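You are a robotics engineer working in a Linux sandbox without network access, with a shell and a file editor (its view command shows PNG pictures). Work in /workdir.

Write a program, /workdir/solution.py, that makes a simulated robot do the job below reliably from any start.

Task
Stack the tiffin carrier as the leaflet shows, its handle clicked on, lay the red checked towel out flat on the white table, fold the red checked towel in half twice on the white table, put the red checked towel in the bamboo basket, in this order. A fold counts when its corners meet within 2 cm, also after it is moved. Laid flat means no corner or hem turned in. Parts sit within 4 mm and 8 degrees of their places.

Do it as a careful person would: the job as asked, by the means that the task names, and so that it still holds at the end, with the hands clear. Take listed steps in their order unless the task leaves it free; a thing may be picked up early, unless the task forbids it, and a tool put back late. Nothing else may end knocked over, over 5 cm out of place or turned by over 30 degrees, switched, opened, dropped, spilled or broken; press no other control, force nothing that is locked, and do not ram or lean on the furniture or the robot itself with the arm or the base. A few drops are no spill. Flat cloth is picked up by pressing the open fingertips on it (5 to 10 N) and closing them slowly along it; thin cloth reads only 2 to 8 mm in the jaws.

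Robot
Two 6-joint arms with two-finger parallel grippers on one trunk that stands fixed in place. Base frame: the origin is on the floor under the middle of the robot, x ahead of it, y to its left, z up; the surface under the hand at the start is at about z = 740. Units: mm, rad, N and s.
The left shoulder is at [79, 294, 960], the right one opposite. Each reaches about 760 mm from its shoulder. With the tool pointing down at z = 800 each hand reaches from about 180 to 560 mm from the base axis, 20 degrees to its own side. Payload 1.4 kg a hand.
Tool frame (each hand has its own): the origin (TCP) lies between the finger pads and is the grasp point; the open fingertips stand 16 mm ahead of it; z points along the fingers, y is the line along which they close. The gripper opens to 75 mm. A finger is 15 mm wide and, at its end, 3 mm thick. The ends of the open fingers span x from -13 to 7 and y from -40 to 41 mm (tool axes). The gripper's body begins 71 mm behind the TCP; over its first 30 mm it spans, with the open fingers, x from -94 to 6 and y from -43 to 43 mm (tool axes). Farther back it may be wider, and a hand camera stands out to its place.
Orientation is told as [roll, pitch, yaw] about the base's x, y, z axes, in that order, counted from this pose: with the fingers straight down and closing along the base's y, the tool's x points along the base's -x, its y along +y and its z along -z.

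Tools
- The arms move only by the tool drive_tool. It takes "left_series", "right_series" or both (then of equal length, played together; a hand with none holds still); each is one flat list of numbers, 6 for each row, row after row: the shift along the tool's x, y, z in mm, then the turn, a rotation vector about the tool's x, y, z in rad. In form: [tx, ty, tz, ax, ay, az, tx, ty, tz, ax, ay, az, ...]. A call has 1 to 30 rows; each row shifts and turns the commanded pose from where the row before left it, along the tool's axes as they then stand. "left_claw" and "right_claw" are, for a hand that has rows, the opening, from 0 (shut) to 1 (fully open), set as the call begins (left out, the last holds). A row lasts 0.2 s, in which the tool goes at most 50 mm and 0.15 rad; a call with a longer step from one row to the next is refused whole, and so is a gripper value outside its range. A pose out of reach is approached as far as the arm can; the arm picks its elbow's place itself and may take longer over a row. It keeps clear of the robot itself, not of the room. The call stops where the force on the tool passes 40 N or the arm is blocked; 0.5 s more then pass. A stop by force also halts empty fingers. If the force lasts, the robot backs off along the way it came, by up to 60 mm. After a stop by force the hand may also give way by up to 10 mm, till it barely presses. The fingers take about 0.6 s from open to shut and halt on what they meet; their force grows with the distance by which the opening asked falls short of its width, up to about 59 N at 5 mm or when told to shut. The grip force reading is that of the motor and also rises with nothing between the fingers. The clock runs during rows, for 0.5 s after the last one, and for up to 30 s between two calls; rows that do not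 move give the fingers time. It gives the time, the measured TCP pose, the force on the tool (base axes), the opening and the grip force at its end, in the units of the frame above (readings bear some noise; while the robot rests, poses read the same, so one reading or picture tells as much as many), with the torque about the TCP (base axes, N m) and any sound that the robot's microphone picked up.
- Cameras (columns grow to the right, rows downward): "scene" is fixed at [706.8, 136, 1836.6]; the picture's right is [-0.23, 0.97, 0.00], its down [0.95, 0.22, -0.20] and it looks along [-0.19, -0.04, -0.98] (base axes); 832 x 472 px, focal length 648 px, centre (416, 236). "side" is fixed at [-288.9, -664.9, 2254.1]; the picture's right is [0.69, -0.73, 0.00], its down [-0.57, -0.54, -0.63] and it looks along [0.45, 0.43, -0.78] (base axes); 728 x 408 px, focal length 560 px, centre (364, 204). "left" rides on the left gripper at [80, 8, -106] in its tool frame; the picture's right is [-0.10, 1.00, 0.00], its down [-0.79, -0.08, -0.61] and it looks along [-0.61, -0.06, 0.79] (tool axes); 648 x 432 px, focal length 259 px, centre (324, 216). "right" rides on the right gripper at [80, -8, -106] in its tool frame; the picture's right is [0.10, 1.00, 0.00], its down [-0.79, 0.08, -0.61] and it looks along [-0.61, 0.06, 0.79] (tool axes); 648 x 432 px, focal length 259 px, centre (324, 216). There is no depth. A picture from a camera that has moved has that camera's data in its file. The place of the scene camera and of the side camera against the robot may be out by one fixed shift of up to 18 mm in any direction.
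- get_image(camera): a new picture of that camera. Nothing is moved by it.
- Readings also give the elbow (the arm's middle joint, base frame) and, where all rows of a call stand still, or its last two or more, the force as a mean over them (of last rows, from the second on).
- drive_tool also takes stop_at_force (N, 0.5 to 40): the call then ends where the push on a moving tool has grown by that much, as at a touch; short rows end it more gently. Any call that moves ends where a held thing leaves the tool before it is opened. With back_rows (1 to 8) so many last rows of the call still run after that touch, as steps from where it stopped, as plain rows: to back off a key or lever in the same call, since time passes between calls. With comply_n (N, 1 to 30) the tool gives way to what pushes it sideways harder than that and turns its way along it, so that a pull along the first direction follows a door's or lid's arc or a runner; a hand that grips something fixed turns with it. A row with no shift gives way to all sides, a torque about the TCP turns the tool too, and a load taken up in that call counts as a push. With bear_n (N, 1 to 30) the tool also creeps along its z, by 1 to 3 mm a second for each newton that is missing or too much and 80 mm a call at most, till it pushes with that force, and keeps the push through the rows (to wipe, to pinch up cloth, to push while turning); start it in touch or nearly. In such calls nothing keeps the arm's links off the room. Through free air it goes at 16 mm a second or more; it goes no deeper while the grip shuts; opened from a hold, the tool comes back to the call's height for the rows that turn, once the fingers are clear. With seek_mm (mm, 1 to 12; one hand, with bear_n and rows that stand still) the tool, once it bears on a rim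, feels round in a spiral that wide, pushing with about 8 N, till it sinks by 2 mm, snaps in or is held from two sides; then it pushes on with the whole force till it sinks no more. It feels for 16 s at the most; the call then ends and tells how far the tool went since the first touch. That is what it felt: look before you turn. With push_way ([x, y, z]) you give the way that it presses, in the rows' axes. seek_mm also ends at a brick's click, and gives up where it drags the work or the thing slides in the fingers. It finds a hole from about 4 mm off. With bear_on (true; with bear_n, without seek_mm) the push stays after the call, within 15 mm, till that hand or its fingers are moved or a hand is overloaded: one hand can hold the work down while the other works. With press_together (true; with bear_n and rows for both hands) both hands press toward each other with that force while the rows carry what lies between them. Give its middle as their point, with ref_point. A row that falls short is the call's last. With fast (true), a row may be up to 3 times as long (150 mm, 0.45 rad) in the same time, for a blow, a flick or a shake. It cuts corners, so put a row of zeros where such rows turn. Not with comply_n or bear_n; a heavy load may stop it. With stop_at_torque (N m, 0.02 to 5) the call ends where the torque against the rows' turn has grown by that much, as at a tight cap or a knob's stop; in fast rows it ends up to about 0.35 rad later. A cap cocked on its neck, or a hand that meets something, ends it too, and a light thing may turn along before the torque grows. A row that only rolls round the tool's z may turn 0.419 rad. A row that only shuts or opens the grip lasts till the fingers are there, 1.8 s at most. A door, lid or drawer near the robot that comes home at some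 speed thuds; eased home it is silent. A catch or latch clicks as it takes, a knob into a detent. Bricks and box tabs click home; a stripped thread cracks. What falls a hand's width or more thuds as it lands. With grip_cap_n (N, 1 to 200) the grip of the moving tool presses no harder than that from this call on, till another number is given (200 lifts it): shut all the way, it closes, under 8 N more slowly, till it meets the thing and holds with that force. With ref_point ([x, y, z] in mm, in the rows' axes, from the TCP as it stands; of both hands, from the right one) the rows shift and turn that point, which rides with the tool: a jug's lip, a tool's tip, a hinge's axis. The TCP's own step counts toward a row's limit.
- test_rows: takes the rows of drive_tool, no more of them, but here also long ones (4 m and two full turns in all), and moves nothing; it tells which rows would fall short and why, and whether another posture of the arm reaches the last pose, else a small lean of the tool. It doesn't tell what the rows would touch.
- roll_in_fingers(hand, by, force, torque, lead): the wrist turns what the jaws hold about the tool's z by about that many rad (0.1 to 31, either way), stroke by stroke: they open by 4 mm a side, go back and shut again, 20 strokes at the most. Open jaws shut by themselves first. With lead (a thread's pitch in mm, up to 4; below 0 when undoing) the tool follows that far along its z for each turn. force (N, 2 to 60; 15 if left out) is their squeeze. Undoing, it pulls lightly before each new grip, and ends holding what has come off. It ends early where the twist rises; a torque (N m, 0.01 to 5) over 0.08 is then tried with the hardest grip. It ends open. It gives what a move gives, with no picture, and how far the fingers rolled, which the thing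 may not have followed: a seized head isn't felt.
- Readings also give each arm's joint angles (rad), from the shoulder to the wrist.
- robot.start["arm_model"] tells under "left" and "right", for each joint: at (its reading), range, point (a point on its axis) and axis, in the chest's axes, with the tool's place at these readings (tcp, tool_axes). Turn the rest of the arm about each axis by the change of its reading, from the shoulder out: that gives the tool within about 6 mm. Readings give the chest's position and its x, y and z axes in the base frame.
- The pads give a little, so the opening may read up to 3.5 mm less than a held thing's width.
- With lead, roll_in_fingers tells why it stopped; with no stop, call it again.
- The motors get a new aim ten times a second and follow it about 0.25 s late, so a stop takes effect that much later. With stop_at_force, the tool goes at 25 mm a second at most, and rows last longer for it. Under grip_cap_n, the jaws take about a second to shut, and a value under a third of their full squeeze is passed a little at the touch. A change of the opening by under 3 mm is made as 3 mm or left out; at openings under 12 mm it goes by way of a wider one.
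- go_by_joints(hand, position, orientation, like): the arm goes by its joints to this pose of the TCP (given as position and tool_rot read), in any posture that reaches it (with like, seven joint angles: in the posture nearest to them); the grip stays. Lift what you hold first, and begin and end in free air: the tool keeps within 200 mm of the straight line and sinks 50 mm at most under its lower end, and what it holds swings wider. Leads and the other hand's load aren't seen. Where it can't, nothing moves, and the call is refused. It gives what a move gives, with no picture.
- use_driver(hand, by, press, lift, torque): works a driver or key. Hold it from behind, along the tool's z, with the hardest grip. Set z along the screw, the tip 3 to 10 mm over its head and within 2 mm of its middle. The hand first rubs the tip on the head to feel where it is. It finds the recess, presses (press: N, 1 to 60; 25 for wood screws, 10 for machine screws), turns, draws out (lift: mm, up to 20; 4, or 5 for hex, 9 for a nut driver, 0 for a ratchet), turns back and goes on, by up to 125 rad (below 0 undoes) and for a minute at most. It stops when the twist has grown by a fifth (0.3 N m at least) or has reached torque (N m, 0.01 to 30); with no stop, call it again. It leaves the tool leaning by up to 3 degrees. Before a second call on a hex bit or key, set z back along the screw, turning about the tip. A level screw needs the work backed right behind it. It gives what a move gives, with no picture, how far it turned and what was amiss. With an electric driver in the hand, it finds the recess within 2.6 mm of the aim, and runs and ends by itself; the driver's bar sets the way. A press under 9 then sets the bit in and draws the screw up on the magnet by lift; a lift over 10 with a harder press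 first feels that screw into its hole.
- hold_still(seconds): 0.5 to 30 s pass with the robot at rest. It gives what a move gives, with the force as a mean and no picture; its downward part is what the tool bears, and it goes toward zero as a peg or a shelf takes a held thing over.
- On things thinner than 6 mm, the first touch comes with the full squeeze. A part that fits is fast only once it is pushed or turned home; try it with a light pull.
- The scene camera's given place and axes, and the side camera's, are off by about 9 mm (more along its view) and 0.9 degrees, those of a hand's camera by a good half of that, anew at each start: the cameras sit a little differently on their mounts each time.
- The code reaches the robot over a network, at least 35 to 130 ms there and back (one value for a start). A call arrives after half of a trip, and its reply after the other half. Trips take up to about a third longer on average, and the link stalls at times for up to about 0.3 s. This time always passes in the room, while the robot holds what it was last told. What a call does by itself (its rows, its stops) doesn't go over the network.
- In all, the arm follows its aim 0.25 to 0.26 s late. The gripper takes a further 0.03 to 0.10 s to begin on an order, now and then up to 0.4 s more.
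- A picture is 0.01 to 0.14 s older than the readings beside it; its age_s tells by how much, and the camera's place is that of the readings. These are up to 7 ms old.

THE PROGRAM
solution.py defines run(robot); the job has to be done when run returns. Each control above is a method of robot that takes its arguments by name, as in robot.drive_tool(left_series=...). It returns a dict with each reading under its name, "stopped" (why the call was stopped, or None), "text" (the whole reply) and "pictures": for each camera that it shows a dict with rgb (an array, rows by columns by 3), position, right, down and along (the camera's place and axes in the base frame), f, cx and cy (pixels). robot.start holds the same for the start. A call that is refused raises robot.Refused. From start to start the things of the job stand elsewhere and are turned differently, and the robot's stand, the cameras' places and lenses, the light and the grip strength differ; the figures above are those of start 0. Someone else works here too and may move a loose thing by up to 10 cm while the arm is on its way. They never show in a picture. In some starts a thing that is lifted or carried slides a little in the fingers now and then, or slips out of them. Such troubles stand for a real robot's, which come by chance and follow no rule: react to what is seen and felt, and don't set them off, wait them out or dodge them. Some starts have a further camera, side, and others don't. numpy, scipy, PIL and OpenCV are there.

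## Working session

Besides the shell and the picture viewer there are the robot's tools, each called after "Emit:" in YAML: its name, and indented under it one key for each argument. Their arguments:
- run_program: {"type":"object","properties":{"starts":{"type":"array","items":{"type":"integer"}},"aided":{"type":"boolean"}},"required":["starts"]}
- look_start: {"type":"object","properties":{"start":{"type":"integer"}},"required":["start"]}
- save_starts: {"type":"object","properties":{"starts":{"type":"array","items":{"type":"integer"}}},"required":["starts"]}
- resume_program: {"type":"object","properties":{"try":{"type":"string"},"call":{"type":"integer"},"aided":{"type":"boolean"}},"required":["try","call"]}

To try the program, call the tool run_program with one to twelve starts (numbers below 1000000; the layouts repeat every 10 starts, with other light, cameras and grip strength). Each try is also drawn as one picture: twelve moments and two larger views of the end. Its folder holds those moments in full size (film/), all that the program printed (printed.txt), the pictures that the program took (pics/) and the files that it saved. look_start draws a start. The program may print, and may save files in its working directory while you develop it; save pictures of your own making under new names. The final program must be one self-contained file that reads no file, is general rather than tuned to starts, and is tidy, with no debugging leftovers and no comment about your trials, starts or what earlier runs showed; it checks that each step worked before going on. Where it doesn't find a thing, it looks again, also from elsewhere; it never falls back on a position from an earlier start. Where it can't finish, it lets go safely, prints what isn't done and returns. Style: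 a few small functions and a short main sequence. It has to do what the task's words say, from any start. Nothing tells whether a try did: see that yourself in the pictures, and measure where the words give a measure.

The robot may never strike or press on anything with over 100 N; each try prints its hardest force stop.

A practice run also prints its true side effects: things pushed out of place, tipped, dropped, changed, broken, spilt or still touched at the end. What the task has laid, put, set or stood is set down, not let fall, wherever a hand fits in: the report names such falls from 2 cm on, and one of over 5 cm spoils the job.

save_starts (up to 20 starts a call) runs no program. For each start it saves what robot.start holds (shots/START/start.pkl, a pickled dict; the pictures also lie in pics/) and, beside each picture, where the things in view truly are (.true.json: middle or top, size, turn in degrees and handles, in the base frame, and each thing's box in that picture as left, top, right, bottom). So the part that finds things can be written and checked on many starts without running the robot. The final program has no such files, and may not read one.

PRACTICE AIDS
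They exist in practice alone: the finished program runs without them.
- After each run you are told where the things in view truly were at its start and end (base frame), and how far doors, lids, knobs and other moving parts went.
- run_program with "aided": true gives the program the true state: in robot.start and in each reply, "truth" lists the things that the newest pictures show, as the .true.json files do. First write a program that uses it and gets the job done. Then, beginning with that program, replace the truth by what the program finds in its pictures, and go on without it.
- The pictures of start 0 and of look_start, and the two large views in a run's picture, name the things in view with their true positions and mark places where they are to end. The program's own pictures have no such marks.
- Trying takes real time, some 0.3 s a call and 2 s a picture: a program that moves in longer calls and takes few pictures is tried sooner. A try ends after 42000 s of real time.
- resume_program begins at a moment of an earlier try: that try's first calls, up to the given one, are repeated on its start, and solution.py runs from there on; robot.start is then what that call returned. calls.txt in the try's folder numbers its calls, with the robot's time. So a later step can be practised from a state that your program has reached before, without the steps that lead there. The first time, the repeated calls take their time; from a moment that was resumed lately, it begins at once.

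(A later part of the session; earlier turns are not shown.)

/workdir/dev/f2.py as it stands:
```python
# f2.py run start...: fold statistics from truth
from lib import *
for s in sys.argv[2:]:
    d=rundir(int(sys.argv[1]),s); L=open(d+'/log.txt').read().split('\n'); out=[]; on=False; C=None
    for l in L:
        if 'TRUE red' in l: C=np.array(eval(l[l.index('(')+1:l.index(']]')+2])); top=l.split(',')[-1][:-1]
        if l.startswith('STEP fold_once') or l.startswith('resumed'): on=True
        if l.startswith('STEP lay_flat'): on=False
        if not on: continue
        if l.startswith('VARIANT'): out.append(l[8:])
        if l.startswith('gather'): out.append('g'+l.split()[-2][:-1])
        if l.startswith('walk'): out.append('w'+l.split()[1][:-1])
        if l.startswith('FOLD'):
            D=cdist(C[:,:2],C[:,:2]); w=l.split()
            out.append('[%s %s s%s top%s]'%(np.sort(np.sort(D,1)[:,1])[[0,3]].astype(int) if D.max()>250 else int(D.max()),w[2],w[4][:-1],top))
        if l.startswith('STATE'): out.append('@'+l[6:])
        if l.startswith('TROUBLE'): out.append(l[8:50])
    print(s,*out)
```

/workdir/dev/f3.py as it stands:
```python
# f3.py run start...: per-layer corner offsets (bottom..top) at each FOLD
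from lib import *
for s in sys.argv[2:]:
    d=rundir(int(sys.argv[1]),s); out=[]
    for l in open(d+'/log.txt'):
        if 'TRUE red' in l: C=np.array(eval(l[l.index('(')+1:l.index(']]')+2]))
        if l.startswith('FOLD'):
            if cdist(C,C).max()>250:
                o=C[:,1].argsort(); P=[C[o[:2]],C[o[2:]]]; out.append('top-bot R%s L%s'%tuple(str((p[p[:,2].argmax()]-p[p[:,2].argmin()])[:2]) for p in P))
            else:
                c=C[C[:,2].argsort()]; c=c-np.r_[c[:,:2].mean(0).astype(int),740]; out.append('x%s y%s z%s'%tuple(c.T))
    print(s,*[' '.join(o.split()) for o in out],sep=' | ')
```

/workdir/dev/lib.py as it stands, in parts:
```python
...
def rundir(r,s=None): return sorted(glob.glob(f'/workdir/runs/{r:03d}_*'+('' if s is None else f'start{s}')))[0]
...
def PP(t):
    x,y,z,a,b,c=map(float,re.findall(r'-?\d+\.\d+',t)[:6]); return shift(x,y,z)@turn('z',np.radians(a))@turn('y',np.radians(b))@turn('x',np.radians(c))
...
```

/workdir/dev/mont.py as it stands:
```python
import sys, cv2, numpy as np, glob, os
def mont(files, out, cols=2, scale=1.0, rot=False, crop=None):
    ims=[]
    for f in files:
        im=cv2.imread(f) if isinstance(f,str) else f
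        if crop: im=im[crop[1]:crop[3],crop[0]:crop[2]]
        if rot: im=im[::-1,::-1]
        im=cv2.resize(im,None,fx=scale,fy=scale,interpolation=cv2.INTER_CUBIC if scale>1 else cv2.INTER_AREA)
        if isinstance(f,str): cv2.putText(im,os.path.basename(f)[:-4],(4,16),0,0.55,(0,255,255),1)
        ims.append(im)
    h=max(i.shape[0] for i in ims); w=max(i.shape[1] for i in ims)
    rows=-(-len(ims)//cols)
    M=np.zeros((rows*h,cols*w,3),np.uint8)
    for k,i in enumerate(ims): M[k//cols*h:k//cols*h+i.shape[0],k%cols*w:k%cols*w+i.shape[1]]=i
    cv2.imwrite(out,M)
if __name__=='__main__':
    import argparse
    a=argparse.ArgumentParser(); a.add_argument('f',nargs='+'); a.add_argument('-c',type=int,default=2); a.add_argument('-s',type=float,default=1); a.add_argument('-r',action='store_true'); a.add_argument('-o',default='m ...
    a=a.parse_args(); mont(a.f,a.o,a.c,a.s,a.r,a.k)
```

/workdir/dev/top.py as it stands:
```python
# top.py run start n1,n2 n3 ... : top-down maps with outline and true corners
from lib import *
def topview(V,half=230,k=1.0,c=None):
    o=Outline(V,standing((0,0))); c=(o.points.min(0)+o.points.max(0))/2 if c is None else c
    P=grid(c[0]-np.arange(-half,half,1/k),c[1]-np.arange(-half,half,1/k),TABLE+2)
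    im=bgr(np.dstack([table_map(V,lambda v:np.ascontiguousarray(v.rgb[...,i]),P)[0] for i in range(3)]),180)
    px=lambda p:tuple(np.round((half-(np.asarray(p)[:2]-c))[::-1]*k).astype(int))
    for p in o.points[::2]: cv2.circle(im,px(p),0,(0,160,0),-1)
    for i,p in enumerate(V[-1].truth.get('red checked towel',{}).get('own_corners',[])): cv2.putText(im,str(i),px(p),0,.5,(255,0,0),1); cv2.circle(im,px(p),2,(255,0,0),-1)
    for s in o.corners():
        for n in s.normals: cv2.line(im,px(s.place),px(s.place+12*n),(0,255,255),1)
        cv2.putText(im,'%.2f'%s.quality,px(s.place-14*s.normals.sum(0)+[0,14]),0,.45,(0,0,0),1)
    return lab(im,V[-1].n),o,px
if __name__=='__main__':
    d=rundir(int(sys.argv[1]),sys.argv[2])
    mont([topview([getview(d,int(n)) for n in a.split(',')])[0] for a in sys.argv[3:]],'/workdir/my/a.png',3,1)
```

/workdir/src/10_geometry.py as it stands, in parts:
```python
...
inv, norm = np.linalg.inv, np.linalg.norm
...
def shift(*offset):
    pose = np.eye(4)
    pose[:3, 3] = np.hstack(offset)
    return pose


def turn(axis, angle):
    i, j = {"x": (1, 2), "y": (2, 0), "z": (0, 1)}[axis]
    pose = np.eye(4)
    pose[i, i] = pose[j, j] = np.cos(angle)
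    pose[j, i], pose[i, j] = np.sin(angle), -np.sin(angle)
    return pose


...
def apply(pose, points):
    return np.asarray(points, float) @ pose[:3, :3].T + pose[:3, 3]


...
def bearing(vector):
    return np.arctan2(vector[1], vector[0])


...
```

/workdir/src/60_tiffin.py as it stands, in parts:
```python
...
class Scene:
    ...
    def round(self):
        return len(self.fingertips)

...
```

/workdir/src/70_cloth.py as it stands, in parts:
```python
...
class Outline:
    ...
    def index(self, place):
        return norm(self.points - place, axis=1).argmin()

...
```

Emit:
run_program:
  starts: [61,62,63,64,65,66,67,68,69,70,71,76]
  aided: true

```text
start 61: the program ran to its end; ended at 1221 s after 803 calls; force stops 0; side effects: none; picture: runs/042_start61/film.png
truly, at the start (base frame, mm): tiffin frame middle [420.0, 300.0, 831.0], turned -90.0 degrees; rice tier middle [429.0, -43.0, 766.0], turned -1.0 degrees; rendang tier middle [434.0, 124.0, 766.0], turned 140.0 degrees; green bean tier middle [560.0, 300.0, 766.0], turned -90.0 degrees; tiffin lid middle [602.0, -73.0, 753.0], turned -126.0 degrees; tiffin handle middle [563.0, 105.0, 749.0], turned -87.0 degrees; red checked towel middle [536.0, -263.0, 761.0], its own corners [[626.0, -209.0, 749.0], [569.0, -285.0, 741.0], [440.0, -346.0, 741.0], [552.0, -217.0, 772.0]], 20% lying open; white table top [737.0, 290.0, 740.0], turned -90.0 degrees; towel basket top [497.0, 543.0, 744.0], turned -96.0 degrees
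truly, at the end (base frame, mm): tiffin frame middle [418.0, 300.0, 831.0], turned -90.0 degrees; rice tier middle [417.0, 300.0, 770.0], turned -90.0 degrees; rendang tier middle [417.0, 300.0, 816.0], turned -90.0 degrees; green bean tier middle [417.0, 300.0, 862.0], turned -90.0 degrees; tiffin lid middle [418.0, 301.0, 895.0], turned -118.0 degrees; tiffin handle middle [418.0, 300.0, 923.0], turned -90.0 degrees; red checked towel middle [479.0, 581.0, 766.0], its own corners [[432.0, 562.0, 750.0], [552.0, 634.0, 745.0], [592.0, 570.0, 745.0], [461.0, 572.0, 745.0]], 21% lying open; white table top [737.0, 290.0, 740.0], turned -90.0 degrees; towel basket top [497.0, 543.0, 744.0], turned -96.0 degrees; bamboo basket middle [497.0, 543.0, 757.0], turned -96.0 degrees
^^^^^^^^^^^^^^^^^^^^^^^^^^^^^^^^^^^^^^^^^^^^^^^
  File "solution.py", line 1793, in check_fold
    raise Trouble("the towel's corners do not meet")
<run_path>.Trouble: the towel's corners do not meet

start 62: the program ran to its end; ended at 1057 s after 764 calls; force stops 0; side effects: none; picture: runs/042_start62/film.png
truly, at the start (base frame, mm): tiffin frame middle [428.0, 251.0, 831.0], turned -90.0 degrees; rice tier middle [435.0, -61.0, 766.0], turned -174.0 degrees; rendang tier middle [440.0, 104.0, 766.0], turned 178.0 degrees; green bean tier middle [560.0, 250.0, 766.0], turned -90.0 degrees; tiffin lid middle [587.0, -80.0, 753.0], turned -93.0 degrees; tiffin handle middle [580.0, 66.0, 749.0], turned -93.0 degrees; red checked towel middle [528.0, -257.0, 761.0], its own corners [[620.0, -216.0, 749.0], [563.0, -285.0, 741.0], [431.0, -335.0, 741.0], [567.0, -179.0, 741.0]], 20% lying open; white table top [737.0, 240.0, 740.0], turned -90.0 degrees; towel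 basket top [486.0, 472.0, 744.0], turned -81.0 degrees; bamboo basket middle [486.0, 472.0, 757.0], turned -81.0 degrees
truly, at the end (base frame, mm): tiffin frame middle [427.0, 252.0, 831.0], turned -91.0 degrees; rice tier middle [427.0, 253.0, 770.0], turned 89.0 degrees; rendang tier middle [426.0, 251.0, 816.0], turned -91.0 degrees; green bean tier middle [427.0, 253.0, 862.0], turned -91.0 degrees; tiffin lid middle [427.0, 253.0, 895.0], turned -85.0 degrees; tiffin handle middle [427.0, 252.0, 923.0], turned -91.0 degrees; red checked towel middle [493.0, 481.0, 748.0], its own corners [[555.0, 575.0, 753.0], [548.0, 577.0, 757.0], [571.0, 562.0, 745.0], [560.0, 572.0, 746.0]], 27% lying open; white table top [737.0, 240.0, 740.0], turned -90.0 degrees; towel basket top [486.0, 472.0, 744.0], turned -81.0 degrees; bamboo basket middle [486.0, 472.0, 757.0], turned -81.0 degrees

start 63: the program ran to its end; ended at 1330 s after 883 calls; force stops 0; side effects: none; picture: runs/042_start63/film.png
truly, at the start (base frame, mm): tiffin frame middle [406.0, 300.0, 831.0], turned -87.0 degrees; rice tier middle [465.0, -51.0, 766.0], turned -87.0 degrees; rendang tier middle [434.0, 122.0, 766.0], turned 172.0 degrees; green bean tier middle [560.0, 300.0, 766.0], turned -90.0 degrees; tiffin lid middle [612.0, -50.0, 753.0], turned -156.0 degrees; tiffin handle middle [560.0, 119.0, 749.0], turned -102.0 degrees; red checked towel middle [473.0, -262.0, 759.0], its own corners [[576.0, -227.0, 747.0], [503.0, -283.0, 741.0], [353.0, -304.0, 741.0], [509.0, -190.0, 752.0]], 23% lying open; white table top [737.0, 290.0, 740.0], turned -90.0 degrees; towel basket top [479.0, 548.0, 744.0], turned -77.0 degrees; bamboo basket middle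 [479.0, 548.0, 757.0], turned -77.0 degrees
truly, at the end (base frame, mm): tiffin frame middle [404.0, 300.0, 831.0], turned -87.0 degrees; rice tier middle [404.0, 300.0, 770.0], turned 93.0 degrees; rendang tier middle [403.0, 299.0, 816.0], turned -87.0 degrees; green bean tier middle [403.0, 301.0, 862.0], turned 93.0 degrees; tiffin lid middle [405.0, 300.0, 895.0], turned -150.0 degrees; tiffin handle middle [404.0, 300.0, 923.0], turned -87.0 degrees; red checked towel middle [454.0, 20.0, 745.0], its own corners [[364.0, -44.0, 742.0], [360.0, -42.0, 750.0], [361.0, -43.0, 754.0], [371.0, -42.0, 741.0]], 25% lying open; white table top [737.0, 290.0, 740.0], turned -90.0 degrees; towel basket top [479.0, 548.0, 744.0], turned -77.0 degrees
ket
    lean = take_by_crease(scene, arm)
  File "solution.py", line 1884, in take_by_crease
    raise Trouble("the folded towel is out of reach")
<run_path>.Trouble: the folded towel is out of reach

start 64: the program ran to its end; ended at 981 s after 685 calls; force stops 0; side effects: none; picture: runs/042_start64/film.png
truly, at the start (base frame, mm): tiffin frame middle [370.0, 300.0, 831.0], turned -90.0 degrees; rice tier middle [385.0, -10.0, 766.0], turned 180.0 degrees; rendang tier middle [397.0, 132.0, 766.0], turned 3.0 degrees; green bean tier middle [536.0, 322.0, 766.0], turned 177.0 degrees; tiffin lid middle [546.0, -29.0, 753.0], turned 178.0 degrees; tiffin handle middle [515.0, 167.0, 749.0], turned -86.0 degrees; red checked towel middle [442.0, -256.0, 762.0], its own corners [[532.0, -211.0, 754.0], [478.0, -286.0, 741.0], [331.0, -328.0, 741.0], [457.0, -193.0, 746.0]], 20% lying open; white table top [687.0, 290.0, 740.0], turned -90.0 degrees; towel basket top [441.0, 542.0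, 744.0], turned -107.0 degrees; bamboo basket middle [441.0, 542.0, 757.0], turned -107.0 degrees
truly, at the end (base frame, mm): tiffin frame middle [369.0, 300.0, 831.0], turned -90.0 degrees; rice tier middle [369.0, 301.0, 770.0], turned -90.0 degrees; rendang tier middle [369.0, 300.0, 816.0], turned 90.0 degrees; green bean tier middle [369.0, 300.0, 862.0], turned -89.0 degrees; tiffin lid middle [369.0, 302.0, 895.0], turned 160.0 degrees; tiffin handle middle [369.0, 300.0, 923.0], turned -89.0 degrees; red checked towel middle [325.0, 13.0, 739.0], its own corners [[245.0, -33.0, 638.0], [251.0, 91.0, 665.0], [289.0, -26.0, 741.0], [278.0, -43.0, 746.0]], 27% lying open; white table top [687.0, 290.0, 740.0], turned -90.0 degrees; towel basket top [441.0, 542.0, 744.0], turned -107.0 degrees
^^^^^^^^^^^^^^^^^^^^^^^^^^^^^^^^^^^^^^^^^^^^^^^
  File "solution.py", line 1793, in check_fold
    raise Trouble("the towel's corners do not meet")
<run_path>.Trouble: the towel's corners do not meet

start 65: the program ran to its end; ended at 898 s after 630 calls; force stops 0; side effects: none; picture: runs/042_start65/film.png
truly, at the start (base frame, mm): tiffin frame middle [416.0, 352.0, 831.0], turned -90.0 degrees; rice tier middle [466.0, 29.0, 766.0], turned 1.0 degrees; rendang tier middle [439.0, 195.0, 766.0], turned 175.0 degrees; green bean tier middle [569.0, 353.0, 766.0], turned -97.0 degrees; tiffin lid middle [642.0, 22.0, 753.0], turned 119.0 degrees; tiffin handle middle [580.0, 185.0, 749.0], turned -99.0 degrees; red checked towel middle [466.0, -245.0, 760.0], its own corners [[522.0, -164.0, 751.0], [500.0, -269.0, 741.0], [382.0, -347.0, 741.0], [472.0, -179.0, 741.0]], 20% lying open; white table top [737.0, 340.0, 740.0], turned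 -90.0 degrees; towel basket top [479.0, 593.0, 744.0], turned -92.0 degrees
truly, at the end (base frame, mm): tiffin frame middle [416.0, 351.0, 831.0], turned -90.0 degrees; rice tier middle [415.0, 350.0, 770.0], turned 90.0 degrees; rendang tier middle [415.0, 350.0, 816.0], turned -89.0 degrees; green bean tier middle [415.0, 350.0, 862.0], turned -89.0 degrees; tiffin lid middle [417.0, 352.0, 895.0], turned 114.0 degrees; tiffin handle middle [416.0, 351.0, 923.0], turned 91.0 degrees; red checked towel middle [489.0, 605.0, 749.0], its own corners [[581.0, 667.0, 745.0], [560.0, 689.0, 761.0], [575.0, 677.0, 753.0], [573.0, 678.0, 751.0]], 26% lying open; white table top [737.0, 340.0, 740.0], turned -90.0 degrees; towel basket top [479.0, 593.0, 744.0], turned -92.0 degrees; bamboo basket middle [479.0, 593.0, 757.0], turned -92.0 degrees

start 66: the program ran to its end; ended at 980 s after 679 calls; force stops 0; side effects: none; picture: runs/042_start66/film.png
truly, at the start (base frame, mm): tiffin frame middle [326.0, 352.0, 831.0], turned -95.0 degrees; rice tier middle [339.0, 7.0, 766.0], turned -149.0 degrees; rendang tier middle [348.0, 190.0, 766.0], turned -176.0 degrees; green bean tier middle [486.0, 340.0, 766.0], turned 1.0 degrees; tiffin lid middle [500.0, 25.0, 753.0], turned -90.0 degrees; tiffin handle middle [475.0, 195.0, 749.0], turned -85.0 degrees; red checked towel middle [387.0, -244.0, 758.0], its own corners [[505.0, -234.0, 748.0], [433.0, -285.0, 741.0], [258.0, -280.0, 741.0], [367.0, -119.0, 741.0]], 27% lying open; white table top [637.0, 340.0, 740.0], turned -90.0 degrees; towel basket top [391.0, 596.0, 744.0], turned -109.0 degrees; bamboo basket middle [391.0, 596.0, 757.0], turned -109.0 degrees; leaflet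 middle [764.0, 318.0, 873.0], turned -85.0 degrees
truly, at the end (base frame, mm): tiffin frame middle [324.0, 353.0, 831.0], turned -96.0 degrees; rice tier middle [325.0, 353.0, 770.0], turned -96.0 degrees; rendang tier middle [324.0, 352.0, 816.0], turned -96.0 degrees; green bean tier middle [324.0, 352.0, 862.0], turned 84.0 degrees; tiffin lid middle [325.0, 352.0, 895.0], turned -100.0 degrees; tiffin handle middle [324.0, 353.0, 923.0], turned 84.0 degrees; red checked towel middle [351.0, -303.0, 753.0], its own corners [[304.0, -290.0, 743.0], [319.0, -290.0, 741.0], [265.0, -248.0, 741.0], [289.0, -262.0, 741.0]], 22% lying open; white table top [637.0, 340.0, 740.0], turned -90.0 degrees; towel basket top [391.0, 596.0, 744.0], turned -109.0 degrees; bamboo basket middle [391.0, 596.0, 757.0], turned -109.0 degrees
^^^^^^^^^^^^^^^^^^^^^^^^^^^^^^^^^^^^^^^^^^^^^^^^^^^^
  File "solution.py", line 1565, in carry
    raise Trouble("a hand has not got to its place")
<run_path>.Trouble: a hand has not got to its place

start 67: the program ran to its end; ended at 795 s after 584 calls; force stops 0; side effects: none; picture: runs/042_start67/film.png
truly, at the start (base frame, mm): tiffin frame middle [398.0, 264.0, 831.0], turned 178.0 degrees; rice tier middle [411.0, -41.0, 766.0], turned -170.0 degrees; rendang tier middle [420.0, 107.0, 766.0], turned -171.0 degrees; green bean tier middle [573.0, 303.0, 766.0], turned -81.0 degrees; tiffin lid middle [587.0, -45.0, 753.0], turned -84.0 degrees; tiffin handle middle [572.0, 103.0, 749.0], turned -108.0 degrees; red checked towel middle [567.0, -236.0, 762.0], its own corners [[655.0, -186.0, 747.0], [591.0, -258.0, 741.0], [456.0, -296.0, 741.0], [591.0, -181.0, 769.0]], 20% lying open; white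 table top [737.0, 290.0, 740.0], turned -90.0 degrees; towel basket top [452.0, 534.0, 744.0], turned -92.0 degrees; bamboo basket middle [452.0, 534.0, 757.0], turned -92.0 degrees
truly, at the end (base frame, mm): tiffin frame middle [398.0, 261.0, 831.0], turned -179.0 degrees; rice tier middle [399.0, 261.0, 770.0], turned -179.0 degrees; rendang tier middle [399.0, 261.0, 816.0], turned -178.0 degrees; green bean tier middle [399.0, 260.0, 862.0], turned 2.0 degrees; tiffin lid middle [401.0, 261.0, 895.0], turned -46.0 degrees; tiffin handle middle [398.0, 261.0, 923.0], turned -178.0 degrees; red checked towel middle [467.0, 553.0, 750.0], its own corners [[543.0, 637.0, 745.0], [536.0, 621.0, 745.0], [547.0, 633.0, 748.0], [544.0, 639.0, 746.0]], 26% lying open; white table top [737.0, 290.0, 740.0], turned -90.0 degrees; towel basket top [452.0, 534.0, 744.0], turned -92.0 degrees; bamboo basket middle [452.0, 534.0, 757.0], turned -92.0 degrees

start 68: the program ran to its end; ended at 1209 s after 847 calls; force stops 0; side effects: none; picture: runs/042_start68/film.png
truly, at the start (base frame, mm): tiffin frame middle [420.0, 350.0, 831.0], turned -90.0 degrees; rice tier middle [401.0, 11.0, 766.0], turned 113.0 degrees; rendang tier middle [413.0, 201.0, 766.0], turned 175.0 degrees; green bean tier middle [589.0, 351.0, 766.0], turned -97.0 degrees; tiffin lid middle [613.0, -6.0, 753.0], turned 4.0 degrees; tiffin handle middle [576.0, 161.0, 749.0], turned -82.0 degrees; red checked towel middle [498.0, -240.0, 765.0], its own corners [[575.0, -178.0, 751.0], [527.0, -248.0, 741.0], [424.0, -337.0, 741.0], [532.0, -185.0, 766.0]], 18% lying open; white table top [737.0, 340.0, 740.0], turned -90.0 degrees; towel basket top [479.0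, 602.0, 744.0], turned -76.0 degrees; bamboo basket middle [479.0, 602.0, 757.0], turned -76.0 degrees
truly, at the end (base frame, mm): tiffin frame middle [420.0, 350.0, 831.0], turned -90.0 degrees; rice tier middle [422.0, 350.0, 770.0], turned -90.0 degrees; rendang tier middle [420.0, 350.0, 816.0], turned -90.0 degrees; green bean tier middle [421.0, 350.0, 862.0], turned -90.0 degrees; tiffin lid middle [422.0, 351.0, 895.0], turned -11.0 degrees; tiffin handle middle [420.0, 350.0, 923.0], turned -90.0 degrees; red checked towel middle [482.0, 620.0, 748.0], its own corners [[541.0, 717.0, 746.0], [532.0, 720.0, 748.0], [553.0, 704.0, 745.0], [543.0, 716.0, 745.0]], 27% lying open; white table top [737.0, 340.0, 740.0], turned -90.0 degrees; towel basket top [479.0, 602.0, 744.0], turned -76.0 degrees; bamboo basket middle [479.0, 602.0, 757.0], turned -76.0 degrees

start 69: the program ran to its end; ended at 881 s after 649 calls; force stops 0; side effects: none; picture: runs/042_start69/film.png
truly, at the start (base frame, mm): tiffin frame middle [420.0, 250.0, 831.0], turned -90.0 degrees; rice tier middle [441.0, -83.0, 766.0], turned 21.0 degrees; rendang tier middle [404.0, 87.0, 766.0], turned 93.0 degrees; green bean tier middle [560.0, 250.0, 766.0], turned -90.0 degrees; tiffin lid middle [610.0, -94.0, 753.0], turned -95.0 degrees; tiffin handle middle [571.0, 71.0, 749.0], turned -92.0 degrees; red checked towel middle [569.0, -303.0, 762.0], its own corners [[670.0, -248.0, 750.0], [600.0, -325.0, 741.0], [478.0, -380.0, 741.0], [575.0, -252.0, 776.0]], 21% lying open; white table top [737.0, 240.0, 740.0], turned -90.0 degrees; towel basket top [465.0, 463.0, 744.0], turned -88.0 degrees; bamboo basket middle [465.0, 463.0, 757.0],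 turned -88.0 degrees
truly, at the end (base frame, mm): tiffin frame middle [421.0, 252.0, 831.0], turned -91.0 degrees; rice tier middle [421.0, 253.0, 770.0], turned -90.0 degrees; rendang tier middle [421.0, 252.0, 816.0], turned -91.0 degrees; green bean tier middle [420.0, 252.0, 862.0], turned -91.0 degrees; tiffin lid middle [421.0, 253.0, 895.0], turned -80.0 degrees; tiffin handle middle [421.0, 252.0, 923.0], turned 89.0 degrees; red checked towel middle [465.0, 466.0, 748.0], its own corners [[529.0, 573.0, 750.0], [533.0, 543.0, 752.0], [538.0, 541.0, 752.0], [534.0, 562.0, 745.0]], 28% lying open; white table top [737.0, 240.0, 740.0], turned -90.0 degrees; towel basket top [465.0, 463.0, 744.0], turned -88.0 degrees; bamboo basket middle [465.0, 463.0, 757.0], turned -88.0 degrees

start 70: the program ran to its end; ended at 861 s after 600 calls; force stops 0; side effects: none; picture: runs/042_start70/film.png
truly, at the start (base frame, mm): tiffin frame middle [387.0, 261.0, 831.0], turned 100.0 degrees; rice tier middle [437.0, -59.0, 766.0], turned -166.0 degrees; rendang tier middle [420.0, 98.0, 766.0], turned 180.0 degrees; green bean tier middle [529.0, 249.0, 766.0], turned -93.0 degrees; tiffin lid middle [610.0, -94.0, 753.0], turned -92.0 degrees; tiffin handle middle [571.0, 60.0, 749.0], turned -96.0 degrees; red checked towel middle [499.0, -306.0, 760.0], its own corners [[603.0, -285.0, 746.0], [523.0, -346.0, 741.0], [386.0, -354.0, 741.0], [516.0, -252.0, 784.0]], 20% lying open; white table top [737.0, 240.0, 740.0], turned -90.0 degrees; towel basket top [535.0, 496.0, 744.0], turned -93.0 degrees; bamboo basket middle [535.0, 496.0, 757.0], turned -93.0 degrees
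truly, at the end (base frame, mm): tiffin frame middle [387.0, 261.0, 831.0], turned 100.0 degrees; rice tier middle [387.0, 261.0, 770.0], turned 100.0 degrees; rendang tier middle [386.0, 260.0, 816.0], turned -80.0 degrees; green bean tier middle [386.0, 261.0, 862.0], turned -79.0 degrees; tiffin lid middle [387.0, 260.0, 895.0], turned -27.0 degrees; tiffin handle middle [387.0, 261.0, 923.0], turned 100.0 degrees; red checked towel middle [535.0, 525.0, 764.0], its own corners [[642.0, 567.0, 745.0], [615.0, 577.0, 746.0], [435.0, 505.0, 751.0], [476.0, 492.0, 755.0]], 25% lying open; white table top [737.0, 240.0, 740.0], turned -90.0 degrees; towel basket top [535.0, 496.0, 744.0], turned -93.0 degrees; bamboo basket middle [535.0, 496.0, 757.0], turned -93.0 degrees
^^^^^^^^^^^^^^^^^^^^^^^^^^^^^^^^^^^^^^^^^^^^^^^
  File "solution.py", line 1793, in check_fold
    raise Trouble("the towel's corners do not meet")
<run_path>.Trouble: the towel's corners do not meet

start 71: the program ran to its end; ended at 1383 s after 940 calls; force stops 0; side effects: none; picture: runs/042_start71/film.png
truly, at the start (base frame, mm): tiffin frame middle [420.0, 300.0, 831.0], turned -90.0 degrees; rice tier middle [429.0, -43.0, 766.0], turned -1.0 degrees; rendang tier middle [434.0, 124.0, 766.0], turned 140.0 degrees; green bean tier middle [560.0, 300.0, 766.0], turned -90.0 degrees; tiffin lid middle [602.0, -73.0, 753.0], turned -126.0 degrees; tiffin handle middle [563.0, 105.0, 749.0], turned -87.0 degrees; red checked towel middle [536.0, -263.0, 761.0], its own corners [[626.0, -210.0, 749.0], [569.0, -285.0, 741.0], [440.0, -346.0, 741.0], [552.0, -217.0, 772.0]], 20% lying open; white table top [737.0, 290.0, 740.0], turned -90.0 degrees; towel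 basket top [497.0, 543.0, 744.0], turned -96.0 degrees; bamboo basket middle [497.0, 543.0, 757.0], turned -96.0 degrees
truly, at the end (base frame, mm): tiffin frame middle [418.0, 300.0, 831.0], turned -90.0 degrees; rice tier middle [419.0, 301.0, 770.0], turned -90.0 degrees; rendang tier middle [418.0, 300.0, 816.0], turned -90.0 degrees; green bean tier middle [418.0, 301.0, 862.0], turned -90.0 degrees; tiffin lid middle [419.0, 303.0, 895.0], turned -125.0 degrees; tiffin handle middle [418.0, 300.0, 923.0], turned -90.0 degrees; red checked towel middle [503.0, 557.0, 753.0], its own corners [[585.0, 638.0, 746.0], [579.0, 636.0, 745.0], [560.0, 622.0, 745.0], [576.0, 642.0, 761.0]], 26% lying open; white table top [737.0, 290.0, 740.0], turned -90.0 degrees; towel basket top [497.0, 543.0, 744.0], turned -96.0 degrees; bamboo basket middle [497.0, 543.0, 757.0], turned -96.0 degrees

start 76: the program ran to its end; ended at 1169 s after 755 calls; force stops 0; side effects: none; picture: runs/042_start76/film.png
truly, at the start (base frame, mm): tiffin frame middle [326.0, 352.0, 831.0], turned -95.0 degrees; rice tier middle [339.0, 7.0, 766.0], turned -149.0 degrees; rendang tier middle [348.0, 190.0, 766.0], turned -176.0 degrees; green bean tier middle [486.0, 340.0, 766.0], turned 1.0 degrees; tiffin lid middle [500.0, 25.0, 753.0], turned -90.0 degrees; tiffin handle middle [475.0, 195.0, 749.0], turned -85.0 degrees; red checked towel middle [387.0, -244.0, 758.0], its own corners [[505.0, -234.0, 748.0], [433.0, -285.0, 741.0], [258.0, -280.0, 741.0], [367.0, -119.0, 741.0]], 27% lying open; white table top [637.0, 340.0, 740.0], turned -90.0 degrees; towel basket top [391.0, 596.0, 744.0], turned -109.0 degrees; bamboo basket middle [391.0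, 596.0, 757.0], turned -109.0 degrees
truly, at the end (base frame, mm): tiffin frame middle [325.0, 352.0, 831.0], turned -95.0 degrees; rice tier middle [324.0, 352.0, 770.0], turned -95.0 degrees; rendang tier middle [324.0, 351.0, 816.0], turned -95.0 degrees; green bean tier middle [324.0, 352.0, 862.0], turned 84.0 degrees; tiffin lid middle [327.0, 352.0, 895.0], turned -98.0 degrees; tiffin handle middle [325.0, 352.0, 923.0], turned 85.0 degrees; red checked towel middle [470.0, -78.0, 744.0], its own corners [[602.0, -94.0, 766.0], [583.0, 90.0, 766.0], [278.0, 37.0, 747.0], [385.0, -265.0, 750.0]], 76% lying open; white table top [637.0, 340.0, 740.0], turned -90.0 degrees; towel basket top [391.0, 596.0, 744.0], turned -109.0 degrees; bamboo basket middle [391.0, 596.0, 757.0], turned -109.0 degrees
^^^^^^^^^^^^^^^^
  File "solution.py", line 2005, in hem_ends
    if _loops[0] > 8: raise RuntimeError('loop budget')
                      ^^^^^^^^^^^^^^^^^^^^^^^^^^^^^^^^^
RuntimeError: loop budget
```

```bash
cd /workdir/dev; S="61 62 63 64 65 67 68 69 70 71"; python3 f2.py 42 $S; python3 f3.py 42 $S; for s in $S 66 76; do echo $s $(grep -c "^span" ../runs/042_start$s/log.txt) $(grep "^TROUBLE" ../runs/042_start$s/log.txt | cut -c9-120 | tr '\n' ';'); done; cat t51.py
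```

```text
61 g2.2 g2.2 [[3 4] [170.3,338.4] s5.6 top753] @737 C g3.1 w3.2 w3.4 [10 [175.8,167.8] s3.5 top758] @772 g2.0 [160 [171.4,177.2] s53.3 top815] @800 the towel's corners do not meet (put_in_ba
62 g2.4 g2.4 [[1 4] [170.0,332.7] s6.5 top756] @703 g4.0 w3.2 [10 [175.4,168.7] s4.7 top762] @735 g3.2 [27 [169.3,170.0] s5.6 top763] @761
63 g2.3 g2.3 [[2 7] [167.6,341.6] s6.6 top755] @833 C w2.9 g2.3 w3.4 w3.4 [11 [174.0,164.8] s9.2 top774] @875 the folded towel is out of reach (put_in_b
64 g2.3 g2.3 [[ 5 15] [168.6,334.2] s3.8 top756] @655 g3.4 w9.6 [136 [205.9,129.8] s37.0 top778] @682 the towel's corners do not meet (fold_agai
65 g2.2 g2.4 [[3 6] [165.0,332.8] s7.4 top754] @554 C g5.4 w3.5 w3.5 [23 [169.1,164.4] s18.5 top761] @592 g3.5 [30 [166.8,172.9] s6.6 top770] @627
67 g2.2 g2.7 [[3 5] [170.0,332.7] s5.4 top755] @509 C w2.2 g2.7 w3.5 w3.5 [16 [175.4,166.4] s5.2 top758] @548 g3.6 [19 [169.3,164.5] s8.2 top778] @581
68 g2.2 g2.2 [[2 4] [170.8,335.7] s5.4 top755] @777 g3.1 w3.4 [9 [170.8,166.5] s3.4 top757] @809 g3.7 [26 [166.9,167.9] s9.3 top774] @844
69 g3.0 g2.2 [[ 4 16] [173.2,334.7] s7.5 top757] @578 C g3.0 w3.0 w3.5 [44 [192.8,168.5] s5.5 top759] @613 g3.2 [33 [168.1,177.6] s6.5 top763] @646
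70 g2.5 g2.2 [[ 2 14] [168.5,332.6] s4.9 top759] @536 g4.8 w3.5 [49 [183.2,165.5] s23.7 top764] @565 g8.0 [216 [196.2,164.3] s56.5 top820] @597 the towel's corners do not meet (put_in_ba
71 g2.8 g2.4 [[5 8] [168.0,335.0] s6.8 top757] @868 C g4.8 w3.4 w3.8 [12 [175.1,167.1] s4.6 top758] @905 g3.6 [29 [159.4,172.4] s9.0 top770] @937
61 | top-bot R[-2 3] L[-4 -1] | x[ 6 -4 -4 3] y[-1 2 2 -4] z[1 3 5 7] | x[ 43 83 -48 -77] y[ 50 -14 -12 -22] z[ 5 5 5 10]
62 | top-bot R[0 1] L[-3 -3] | x[ 5 -4 -3 4] y[ 1 2 -1 -4] z[ 1 2 5 17] | x[ 13 2 -3 -10] y[-9 1 4 6] z[ 5 6 13 17]
63 | top-bot R[-2 2] L[-7 -2] | x[ 7 0 -4 -3] y[ 0 -2 0 -1] z[ 1 2 10 14]
64 | top-bot R[-5 -1] L[ 10 -12] | x[-20 -14 24 13] y[-31 93 -24 -41] z[-102 -75 1 6]
65 | top-bot R[-3 1] L[-6 2] | x[13 -7 3 -7] y[-9 4 1 4] z[1 1 3 8] | x[ 9 1 3 -12] y[-10 1 0 12] z[ 5 11 13 21]
67 | top-bot R[0 0] L[ 3 -2] | x[10 -3 -6 2] y[-2 5 -1 -2] z[ 1 2 4 18] | x[ 1 -6 2 5] y[ 5 -11 7 1] z[5 5 6 8]
68 | top-bot R[-2 2] L[-4 0] | x[ 6 -1 -3 -2] y[-1 1 -2 0] z[ 1 2 4 14] | x[ 1 11 -1 -10] y[ 2 -10 3 6] z[5 5 6 8]
69 | top-bot R[-2 -4] L[ 0 -16] | x[-23 21 12 -8] y[-2 -2 -1 4] z[ 1 1 2 16] | x[ 1 -4 0 5] y[ 8 19 -11 -13] z[ 5 10 12 12]
70 | top-bot R[-2 -2] L[-14 -4] | x[ 31 -9 -12 -8] y[-13 -1 11 0] z[1 1 3 8] | x[ 100 73 -107 -66] y[ 32 42 -30 -43] z[ 5 6 11 15]
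71 | top-bot R[4 7] L[-5 3] | x[ 7 3 -5 -4] y[ 0 -1 1 -1] z[1 3 3 4] | x[ 4 -15 10 1] y[ 2 -12 4 8] z[ 5 5 6 21]
61 6 the towel's corners do not meet (put_in_basket check_fold);
62 6
63 7 the folded towel is out of reach (put_in_basket take_by_crease);
64 5 the towel's corners do not meet (fold_again check_fold);
65 3 the fingers did not close on the rice tier properly (stack_carrier put_on take);
67 3
68 5 the fingers did not close on the rice tier properly (stack_carrier put_on take);stopped in row 5 (left hand): the held thing left the tool; the commanded pose is now the measured one (stack_ca;the right hand finds no free way (lay_flat smooth_out drag travel);a move is out of reach (lay_flat smooth_out drag move run drive);
69 3 the green bean tier is not where it was (stack_carrier put_on take);
70 4 the towel's corners do not meet (put_in_basket check_fold);
71 10 stopped in row 4 (left hand): the held thing left the tool; the commanded pose is now the measured one (stack_ca;
66 6 a hand has not got to its place (fold_again lay_over_edge carry);
76 10
from top import *
ims=[]; step=sys.argv[1]; K=int(sys.argv[2])
for a in sys.argv[3:]:
    r,s=a.split(':'); d=rundir(int(r),s); L=open(d+'/log.txt').read().split('STEP '+step)[-1].split('STEP')[0].split('\n')
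    T=[[int(n) for n in l.split()[1].split(',')] for l in L if l.startswith('towel')]
    N=[int(l.split()[1]) for l in L if l.startswith('   look')]; N=[n for n in N if n not in sum(T,[])]
    if len(N)>K: N=N[:K-2]+N[-2:]
    row=[lab(cv2.resize(getview(d,n).raw[0:300,104:544],None,fx=.6,fy=.6,interpolation=cv2.INTER_AREA),'%s:%d'%(s,n)) for n in N]
    row+=[np.zeros((180,264,3),np.uint8)]*(K-len(row))
    row.append(topview([getview(d,n) for n in T[-1]],165,.8)[0][42:222].copy() if T else np.zeros((180,264,3),np.uint8)); ims+=row
mont(ims,'/workdir/my/a.png',K+1,1)
```

```bash
cd /workdir/dev; python3 t51.py put_in_basket 6 42:61 42:62 42:67 42:68 42:71
```

```text
(no output)
```

View /workdir/my/a.png

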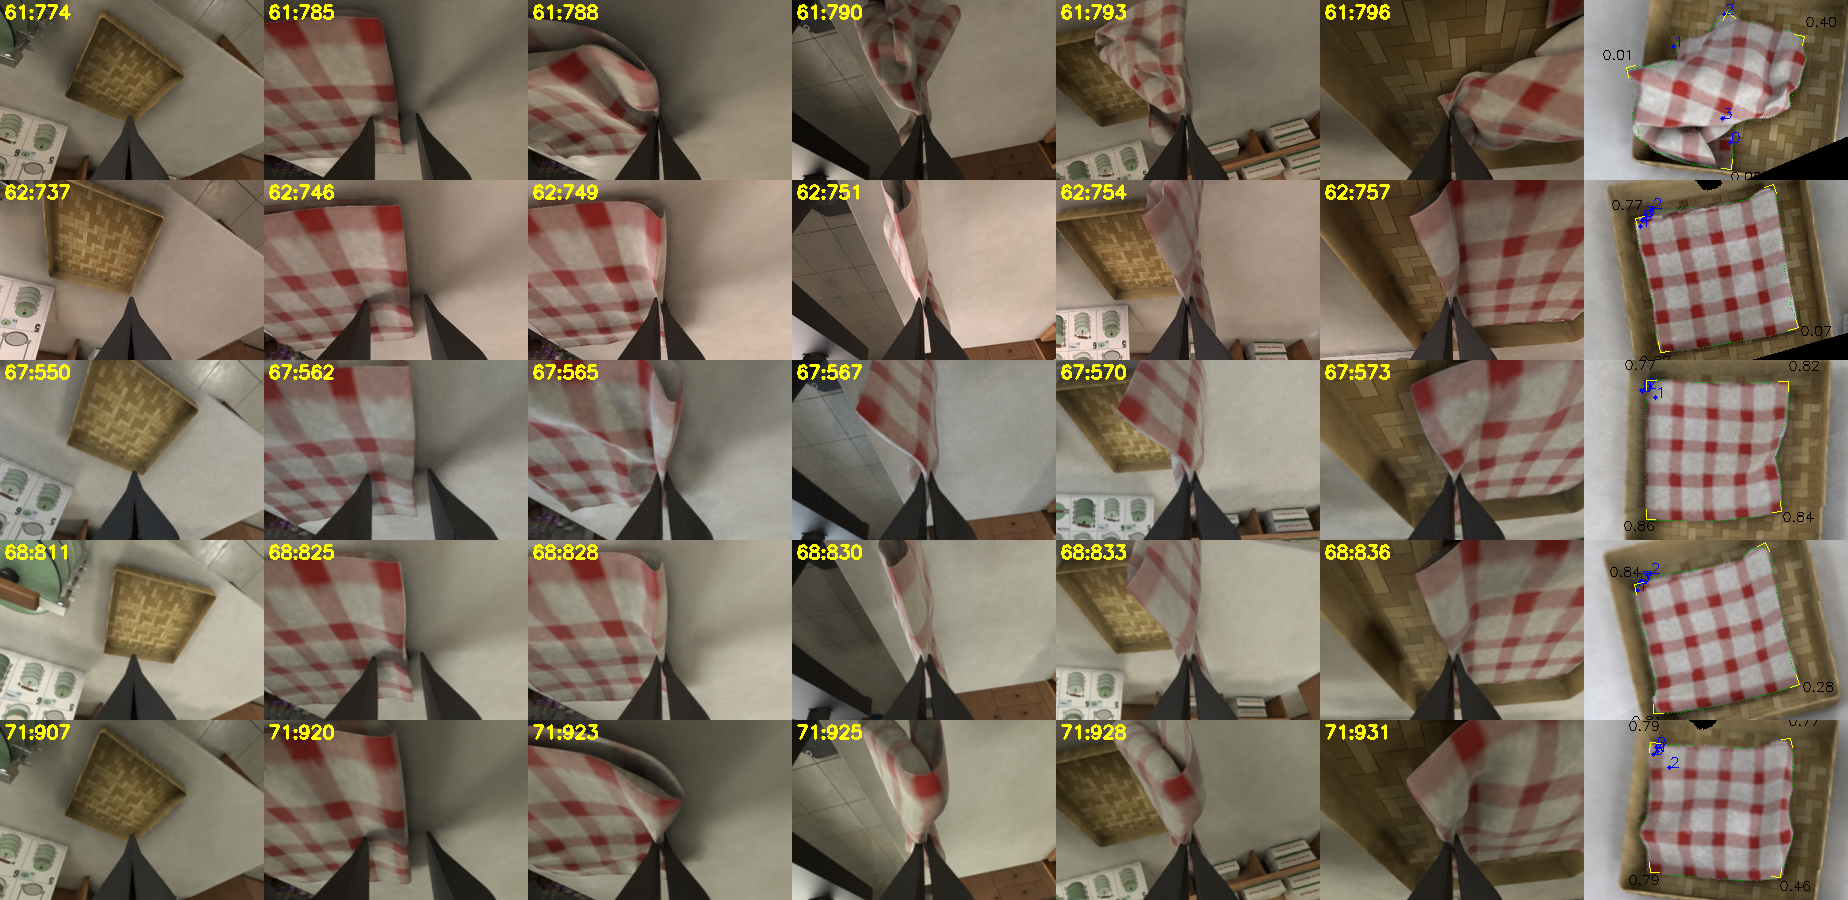

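```bash
cd /workdir/dev; cat > f4.py <<'E'
# f4.py run start first last : corners in the frame of the moving hand (along ridge, across, up) per call
from lib import *
d=rundir(int(sys.argv[1]),sys.argv[2]); a,b=map(int,sys.argv[3:5]); n=0
for l in open(d+'/log.txt'):
    if l.startswith('   . '): w=l.split(); n=int(w[1]); P=PP(l[l.index('<'):]); op=l.split('op ')[1].split()[0]; hd=re.sub(r'\.\d','',l[l.index('<'):l.index('>')+1])
    if 'TRUE red' in l and a<=n<=b:
        C=np.array(eval(l[l.index('(')+1:l.index(']]')+2])); F=shift(P[:3,3])@turn('z',bearing(P[:2,0])); L=apply(inv(F),C).round().astype(int)
        print(n,w[2],hd.replace(' | ',' '),op[:-1],' '.join(str(list(map(int,r))).replace(' ','') for r in L.T),'D%d'%cdist(C,C).max(),l.split(',')[-1][:3])
E
python3 f4.py 42 62 704 761; echo; python3 f4.py 42 68 778 844; echo; python3 f4.py 42 67 535 581
```

```text
712 r <501 -92 738 y-1 p-16 r-0> 4.0 [-122,-121,-121,-119] [-164,-163,165,167] [3,6,14,5] D331 761
713 r <506 -90 743 y-1 p-16 r-0> 4.0 [-118,-118,-126,-125] [-167,-166,162,165] [-2,1,9,-1] D332 761
715 r <503 -91 787 y-1 p-16 r-0> 4.0 [-100,-100,-116,-115] [-161,-159,156,158] [-47,-44,-35,-45] D319 804
716 r <503 -90 789 y-1 p-16 r0> 71.6 [-101,-101,-116,-115] [-162,-160,155,157] [-49,-46,-37,-47] D319 781
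719 r <438 -86 754 y-1 p-17 r0> 3.2 [-36,-36,-53,-52] [-159,-157,145,149] [-13,-9,-3,-12] D309 785
721 r <436 -89 927 y-1 p-17 r-0> 3.2 [-41,-34,-49,-43] [-2,-16,18,0] [-168,-159,-156,-165] D36 952
721 r <436 -89 927 y-1 p-17 r-0> 3.2 [-42,-36,-49,-44] [-3,-17,18,-2] [-168,-158,-156,-165] D37 952
723 r <261 -2 928 y89 p-16 r0> 3.2 [-46,-43,-55,-47] [2,-6,18,3] [-167,-158,-155,-166] D27 951
724 r <482 11 758 y90 p-17 r-0> 3.2 [-69,-70,-75,-72] [145,135,138,143] [-17,-18,-2,-14] D17 785
726 r <483 11 758 y91 p-17 r-0> 20.0 [-68,-69,-74,-71] [147,137,140,145] [-16,-17,-1,-13] D17 774
727 r <482 10 861 y91 p-18 r-1> 20.0 [-65,-67,-72,-68] [145,136,137,144] [-119,-120,-104,-116] D18 762
745 l <495 19 740 y-91 p-17 r-0> 52.0 [83,83,89,86] [-155,-146,-146,-154] [2,1,16,5] D17 762
747 l <492 20 740 y-91 p-16 r-1> 3.2 [82,83,87,85] [-151,-141,-143,-149] [1,0,16,4] D17 764
748 l <497 17 744 y-91 p-17 r-0> 3.2 [79,80,84,83] [-154,-144,-146,-152] [-3,-4,12,0] D18 765
748 l <497 17 744 y-91 p-17 r-0> 3.2 [80,80,84,83] [-153,-144,-146,-152] [-3,-4,12,0] D17 765
750 l <428 23 954 y-92 p-16 r2> 3.2 [69,72,79,70] [-2,18,-17,-7] [-159,-156,-147,-159] D36 973
750 l <428 23 954 y-92 p-16 r2> 3.2 [69,72,81,70] [-5,15,-20,-11] [-159,-155,-146,-158] D36 973
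752 l <464 481 964 y8 p-17 r-0> 3.2 [63,67,80,67] [19,38,9,14] [-162,-156,-150,-161] D32 979
753 l <355 571 964 y8 p-17 r-0> 3.2 [72,75,87,73] [3,23,-14,-2] [-161,-156,-148,-160] D39 980
753 l <355 571 964 y8 p-17 r-0> 3.2 [72,75,87,74] [3,23,-16,-3] [-160,-156,-147,-160] D41 980
755 l <450 625 960 y3 p-16 r17> 3.2 [75,75,86,75] [12,30,-3,8] [-160,-156,-150,-160] D34 974
756 l <492 418 760 y8 p-18 r1> 3.2 [85,78,99,90] [144,149,130,141] [-7,-3,-16,-15] D31 781
758 l <490 417 758 y8 p-17 r1> 20.0 [87,80,101,92] [146,151,130,142] [-6,-1,-14,-13] D32 774
759 l <487 415 861 y9 p-17 r0> 20.0 [92,85,105,96] [147,150,131,143] [-109,-105,-117,-116] D29 763

783 r <495 -43 740 y-2 p-16 r-0> 3.1 [-112,-113,-100,-101] [-161,-160,167,168] [0,1,10,0] D329 766
786 r <498 -41 787 y-2 p-16 r-0> 3.1 [-99,-101,-92,-93] [-155,-153,155,156] [-47,-46,-36,-47] D311 804
787 r <498 -41 788 y-2 p-16 r-0> 72.2 [-100,-101,-92,-94] [-154,-153,157,158] [-47,-46,-37,-47] D312 780
793 r <427 -36 753 y-2 p-17 r0> 3.4 [-36,-38,-30,-30] [-146,-144,142,144] [-12,-12,-4,-12] D290 784
795 r <428 -38 928 y-2 p-17 r-0> 3.4 [-20,-29,-27,-30] [10,-4,24,12] [-161,-155,-154,-158] D28 954
795 r <428 -38 928 y-2 p-17 r-0> 3.4 [-23,-30,-29,-32] [9,-4,26,11] [-161,-155,-153,-157] D30 954
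797 r <254 -1 931 y89 p-17 r0> 3.4 [-27,-31,-33,-36] [-9,-13,20,-3] [-162,-156,-153,-159] D33 957
798 r <482 7 762 y90 p-17 r-0> 3.4 [-53,-55,-54,-55] [128,121,131,130] [-21,-22,-9,-19] D16 794
800 r <484 6 757 y90 p-17 r-0> 20.5 [-52,-54,-53,-55] [131,123,133,132] [-16,-17,-3,-14] D17 785
801 r <483 7 857 y92 p-20 r-3> 20.5 [-49,-51,-50,-52] [131,124,132,133] [-116,-117,-104,-114] D15 757
821 l <514 21 744 y-94 p-20 r0> 40.0 [80,82,81,83] [-154,-146,-154,-155] [-2,-3,10,0] D15 757
823 l <512 22 746 y-94 p-20 r-0> 40.0 [80,82,81,83] [-153,-145,-153,-154] [-5,-6,7,-3] D15 757
824 l <508 25 740 y-93 p-19 r-1> 40.0 [82,83,83,85] [-149,-142,-150,-151] [1,0,14,3] D16 758
826 l <505 25 741 y-93 p-19 r-2> 3.7 [80,81,79,81] [-146,-139,-147,-148] [2,0,14,2] D16 764
827 l <509 23 745 y-93 p-19 r-1> 3.7 [79,80,77,80] [-150,-142,-150,-152] [-3,-5,9,-2] D16 765
829 l <444 28 959 y-95 p-20 r3> 3.4 [74,77,76,74] [-5,18,-12,-6] [-158,-155,-149,-160] D30 974
829 l <444 28 959 y-95 p-20 r3> 3.4 [74,78,76,73] [1,21,-7,0] [-159,-155,-149,-160] D29 974
831 l <473 579 969 y1 p-20 r11> 3.4 [80,81,88,86] [-5,21,-10,-3] [-159,-155,-149,-158] D32 984
832 l <333 684 966 y13 p-21 r-0> 3.4 [78,80,87,85] [-24,2,-28,-22] [-159,-157,-148,-157] D31 982
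832 l <333 684 966 y13 p-21 r-0> 3.4 [79,80,86,85] [-31,-3,-39,-30] [-157,-157,-146,-156] D38 982
834 l <423 757 954 y3 p-16 r34> 3.1 [69,65,81,76] [-8,18,-27,-11] [-161,-158,-151,-159] D48 968
835 l <484 555 760 y14 p-20 r1> 3.4 [95,87,103,95] [143,148,127,141] [-14,-12,-15,-15] D26 778
837 l <481 553 759 y14 p-20 r1> 20.1 [98,91,107,99] [144,150,128,143] [-13,-11,-14,-14] D27 773
838 l <481 549 863 y14 p-19 r1> 20.1 [99,91,108,101] [147,152,132,146] [-117,-115,-118,-118] D26 774

536 r <260 1 929 y89 p-17 r-0> 3.6 [-35,-35,-38,-34] [4,22,-15,-10] [-160,-149,-149,-157] D37 968
537 r <484 4 760 y90 p-17 r0> 3.6 [-63,-64,-64,-57] [136,130,119,132] [-17,-3,-19,-19] D19 799
539 r <485 5 757 y90 p-17 r-0> 19.6 [-63,-64,-64,-57] [137,131,120,134] [-15,0,-17,-17] D20 787
540 r <486 5 863 y91 p-18 r-2> 19.6 [-61,-62,-62,-55] [138,130,122,135] [-120,-106,-123,-122] D18 758
563 l <505 7 749 y-92 p-20 r-1> 4.6 [71,67,73,66] [-148,-128,-131,-145] [-6,9,-9,-8] D25 772
564 l <506 3 754 y-93 p-21 r-0> 3.6 [65,63,67,60] [-145,-126,-129,-142] [-11,3,-14,-13] D23 777
566 l <442 14 947 y-94 p-18 r3> 3.5 [50,38,52,50] [-15,-28,-4,-5] [-164,-150,-154,-163] D29 969
566 l <442 14 947 y-94 p-18 r3> 3.5 [51,38,53,50] [-11,-28,-1,-2] [-164,-149,-154,-164] D32 969
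568 l <406 571 964 y-1 p-20 r-0> 3.5 [61,47,64,62] [0,-16,10,11] [-164,-151,-153,-162] D33 984
569 l <345 641 966 y-1 p-20 r-0> 3.5 [62,46,64,62] [-8,-24,2,3] [-163,-149,-152,-162] D34 985
569 l <345 641 966 y-1 p-20 r-0> 3.5 [59,43,62,61] [-14,-30,-3,-1] [-163,-149,-152,-162] D37 985
571 l <459 683 958 y-10 p-18 r24> 3.5 [39,28,46,44] [0,-12,10,12] [-168,-156,-154,-165] D30 975
572 l <465 477 757 y-3 p-21 r2> 3.5 [68,62,73,70] [164,147,159,166] [-12,-12,-10,-12] D20 779
574 l <463 476 756 y-3 p-21 r2> 20.4 [70,64,74,71] [165,149,161,167] [-12,-12,-9,-11] D19 778
575 l <457 472 860 y-2 p-19 r1> 20.4 [77,71,81,78] [168,152,165,170] [-116,-116,-113,-115] D19 778
```

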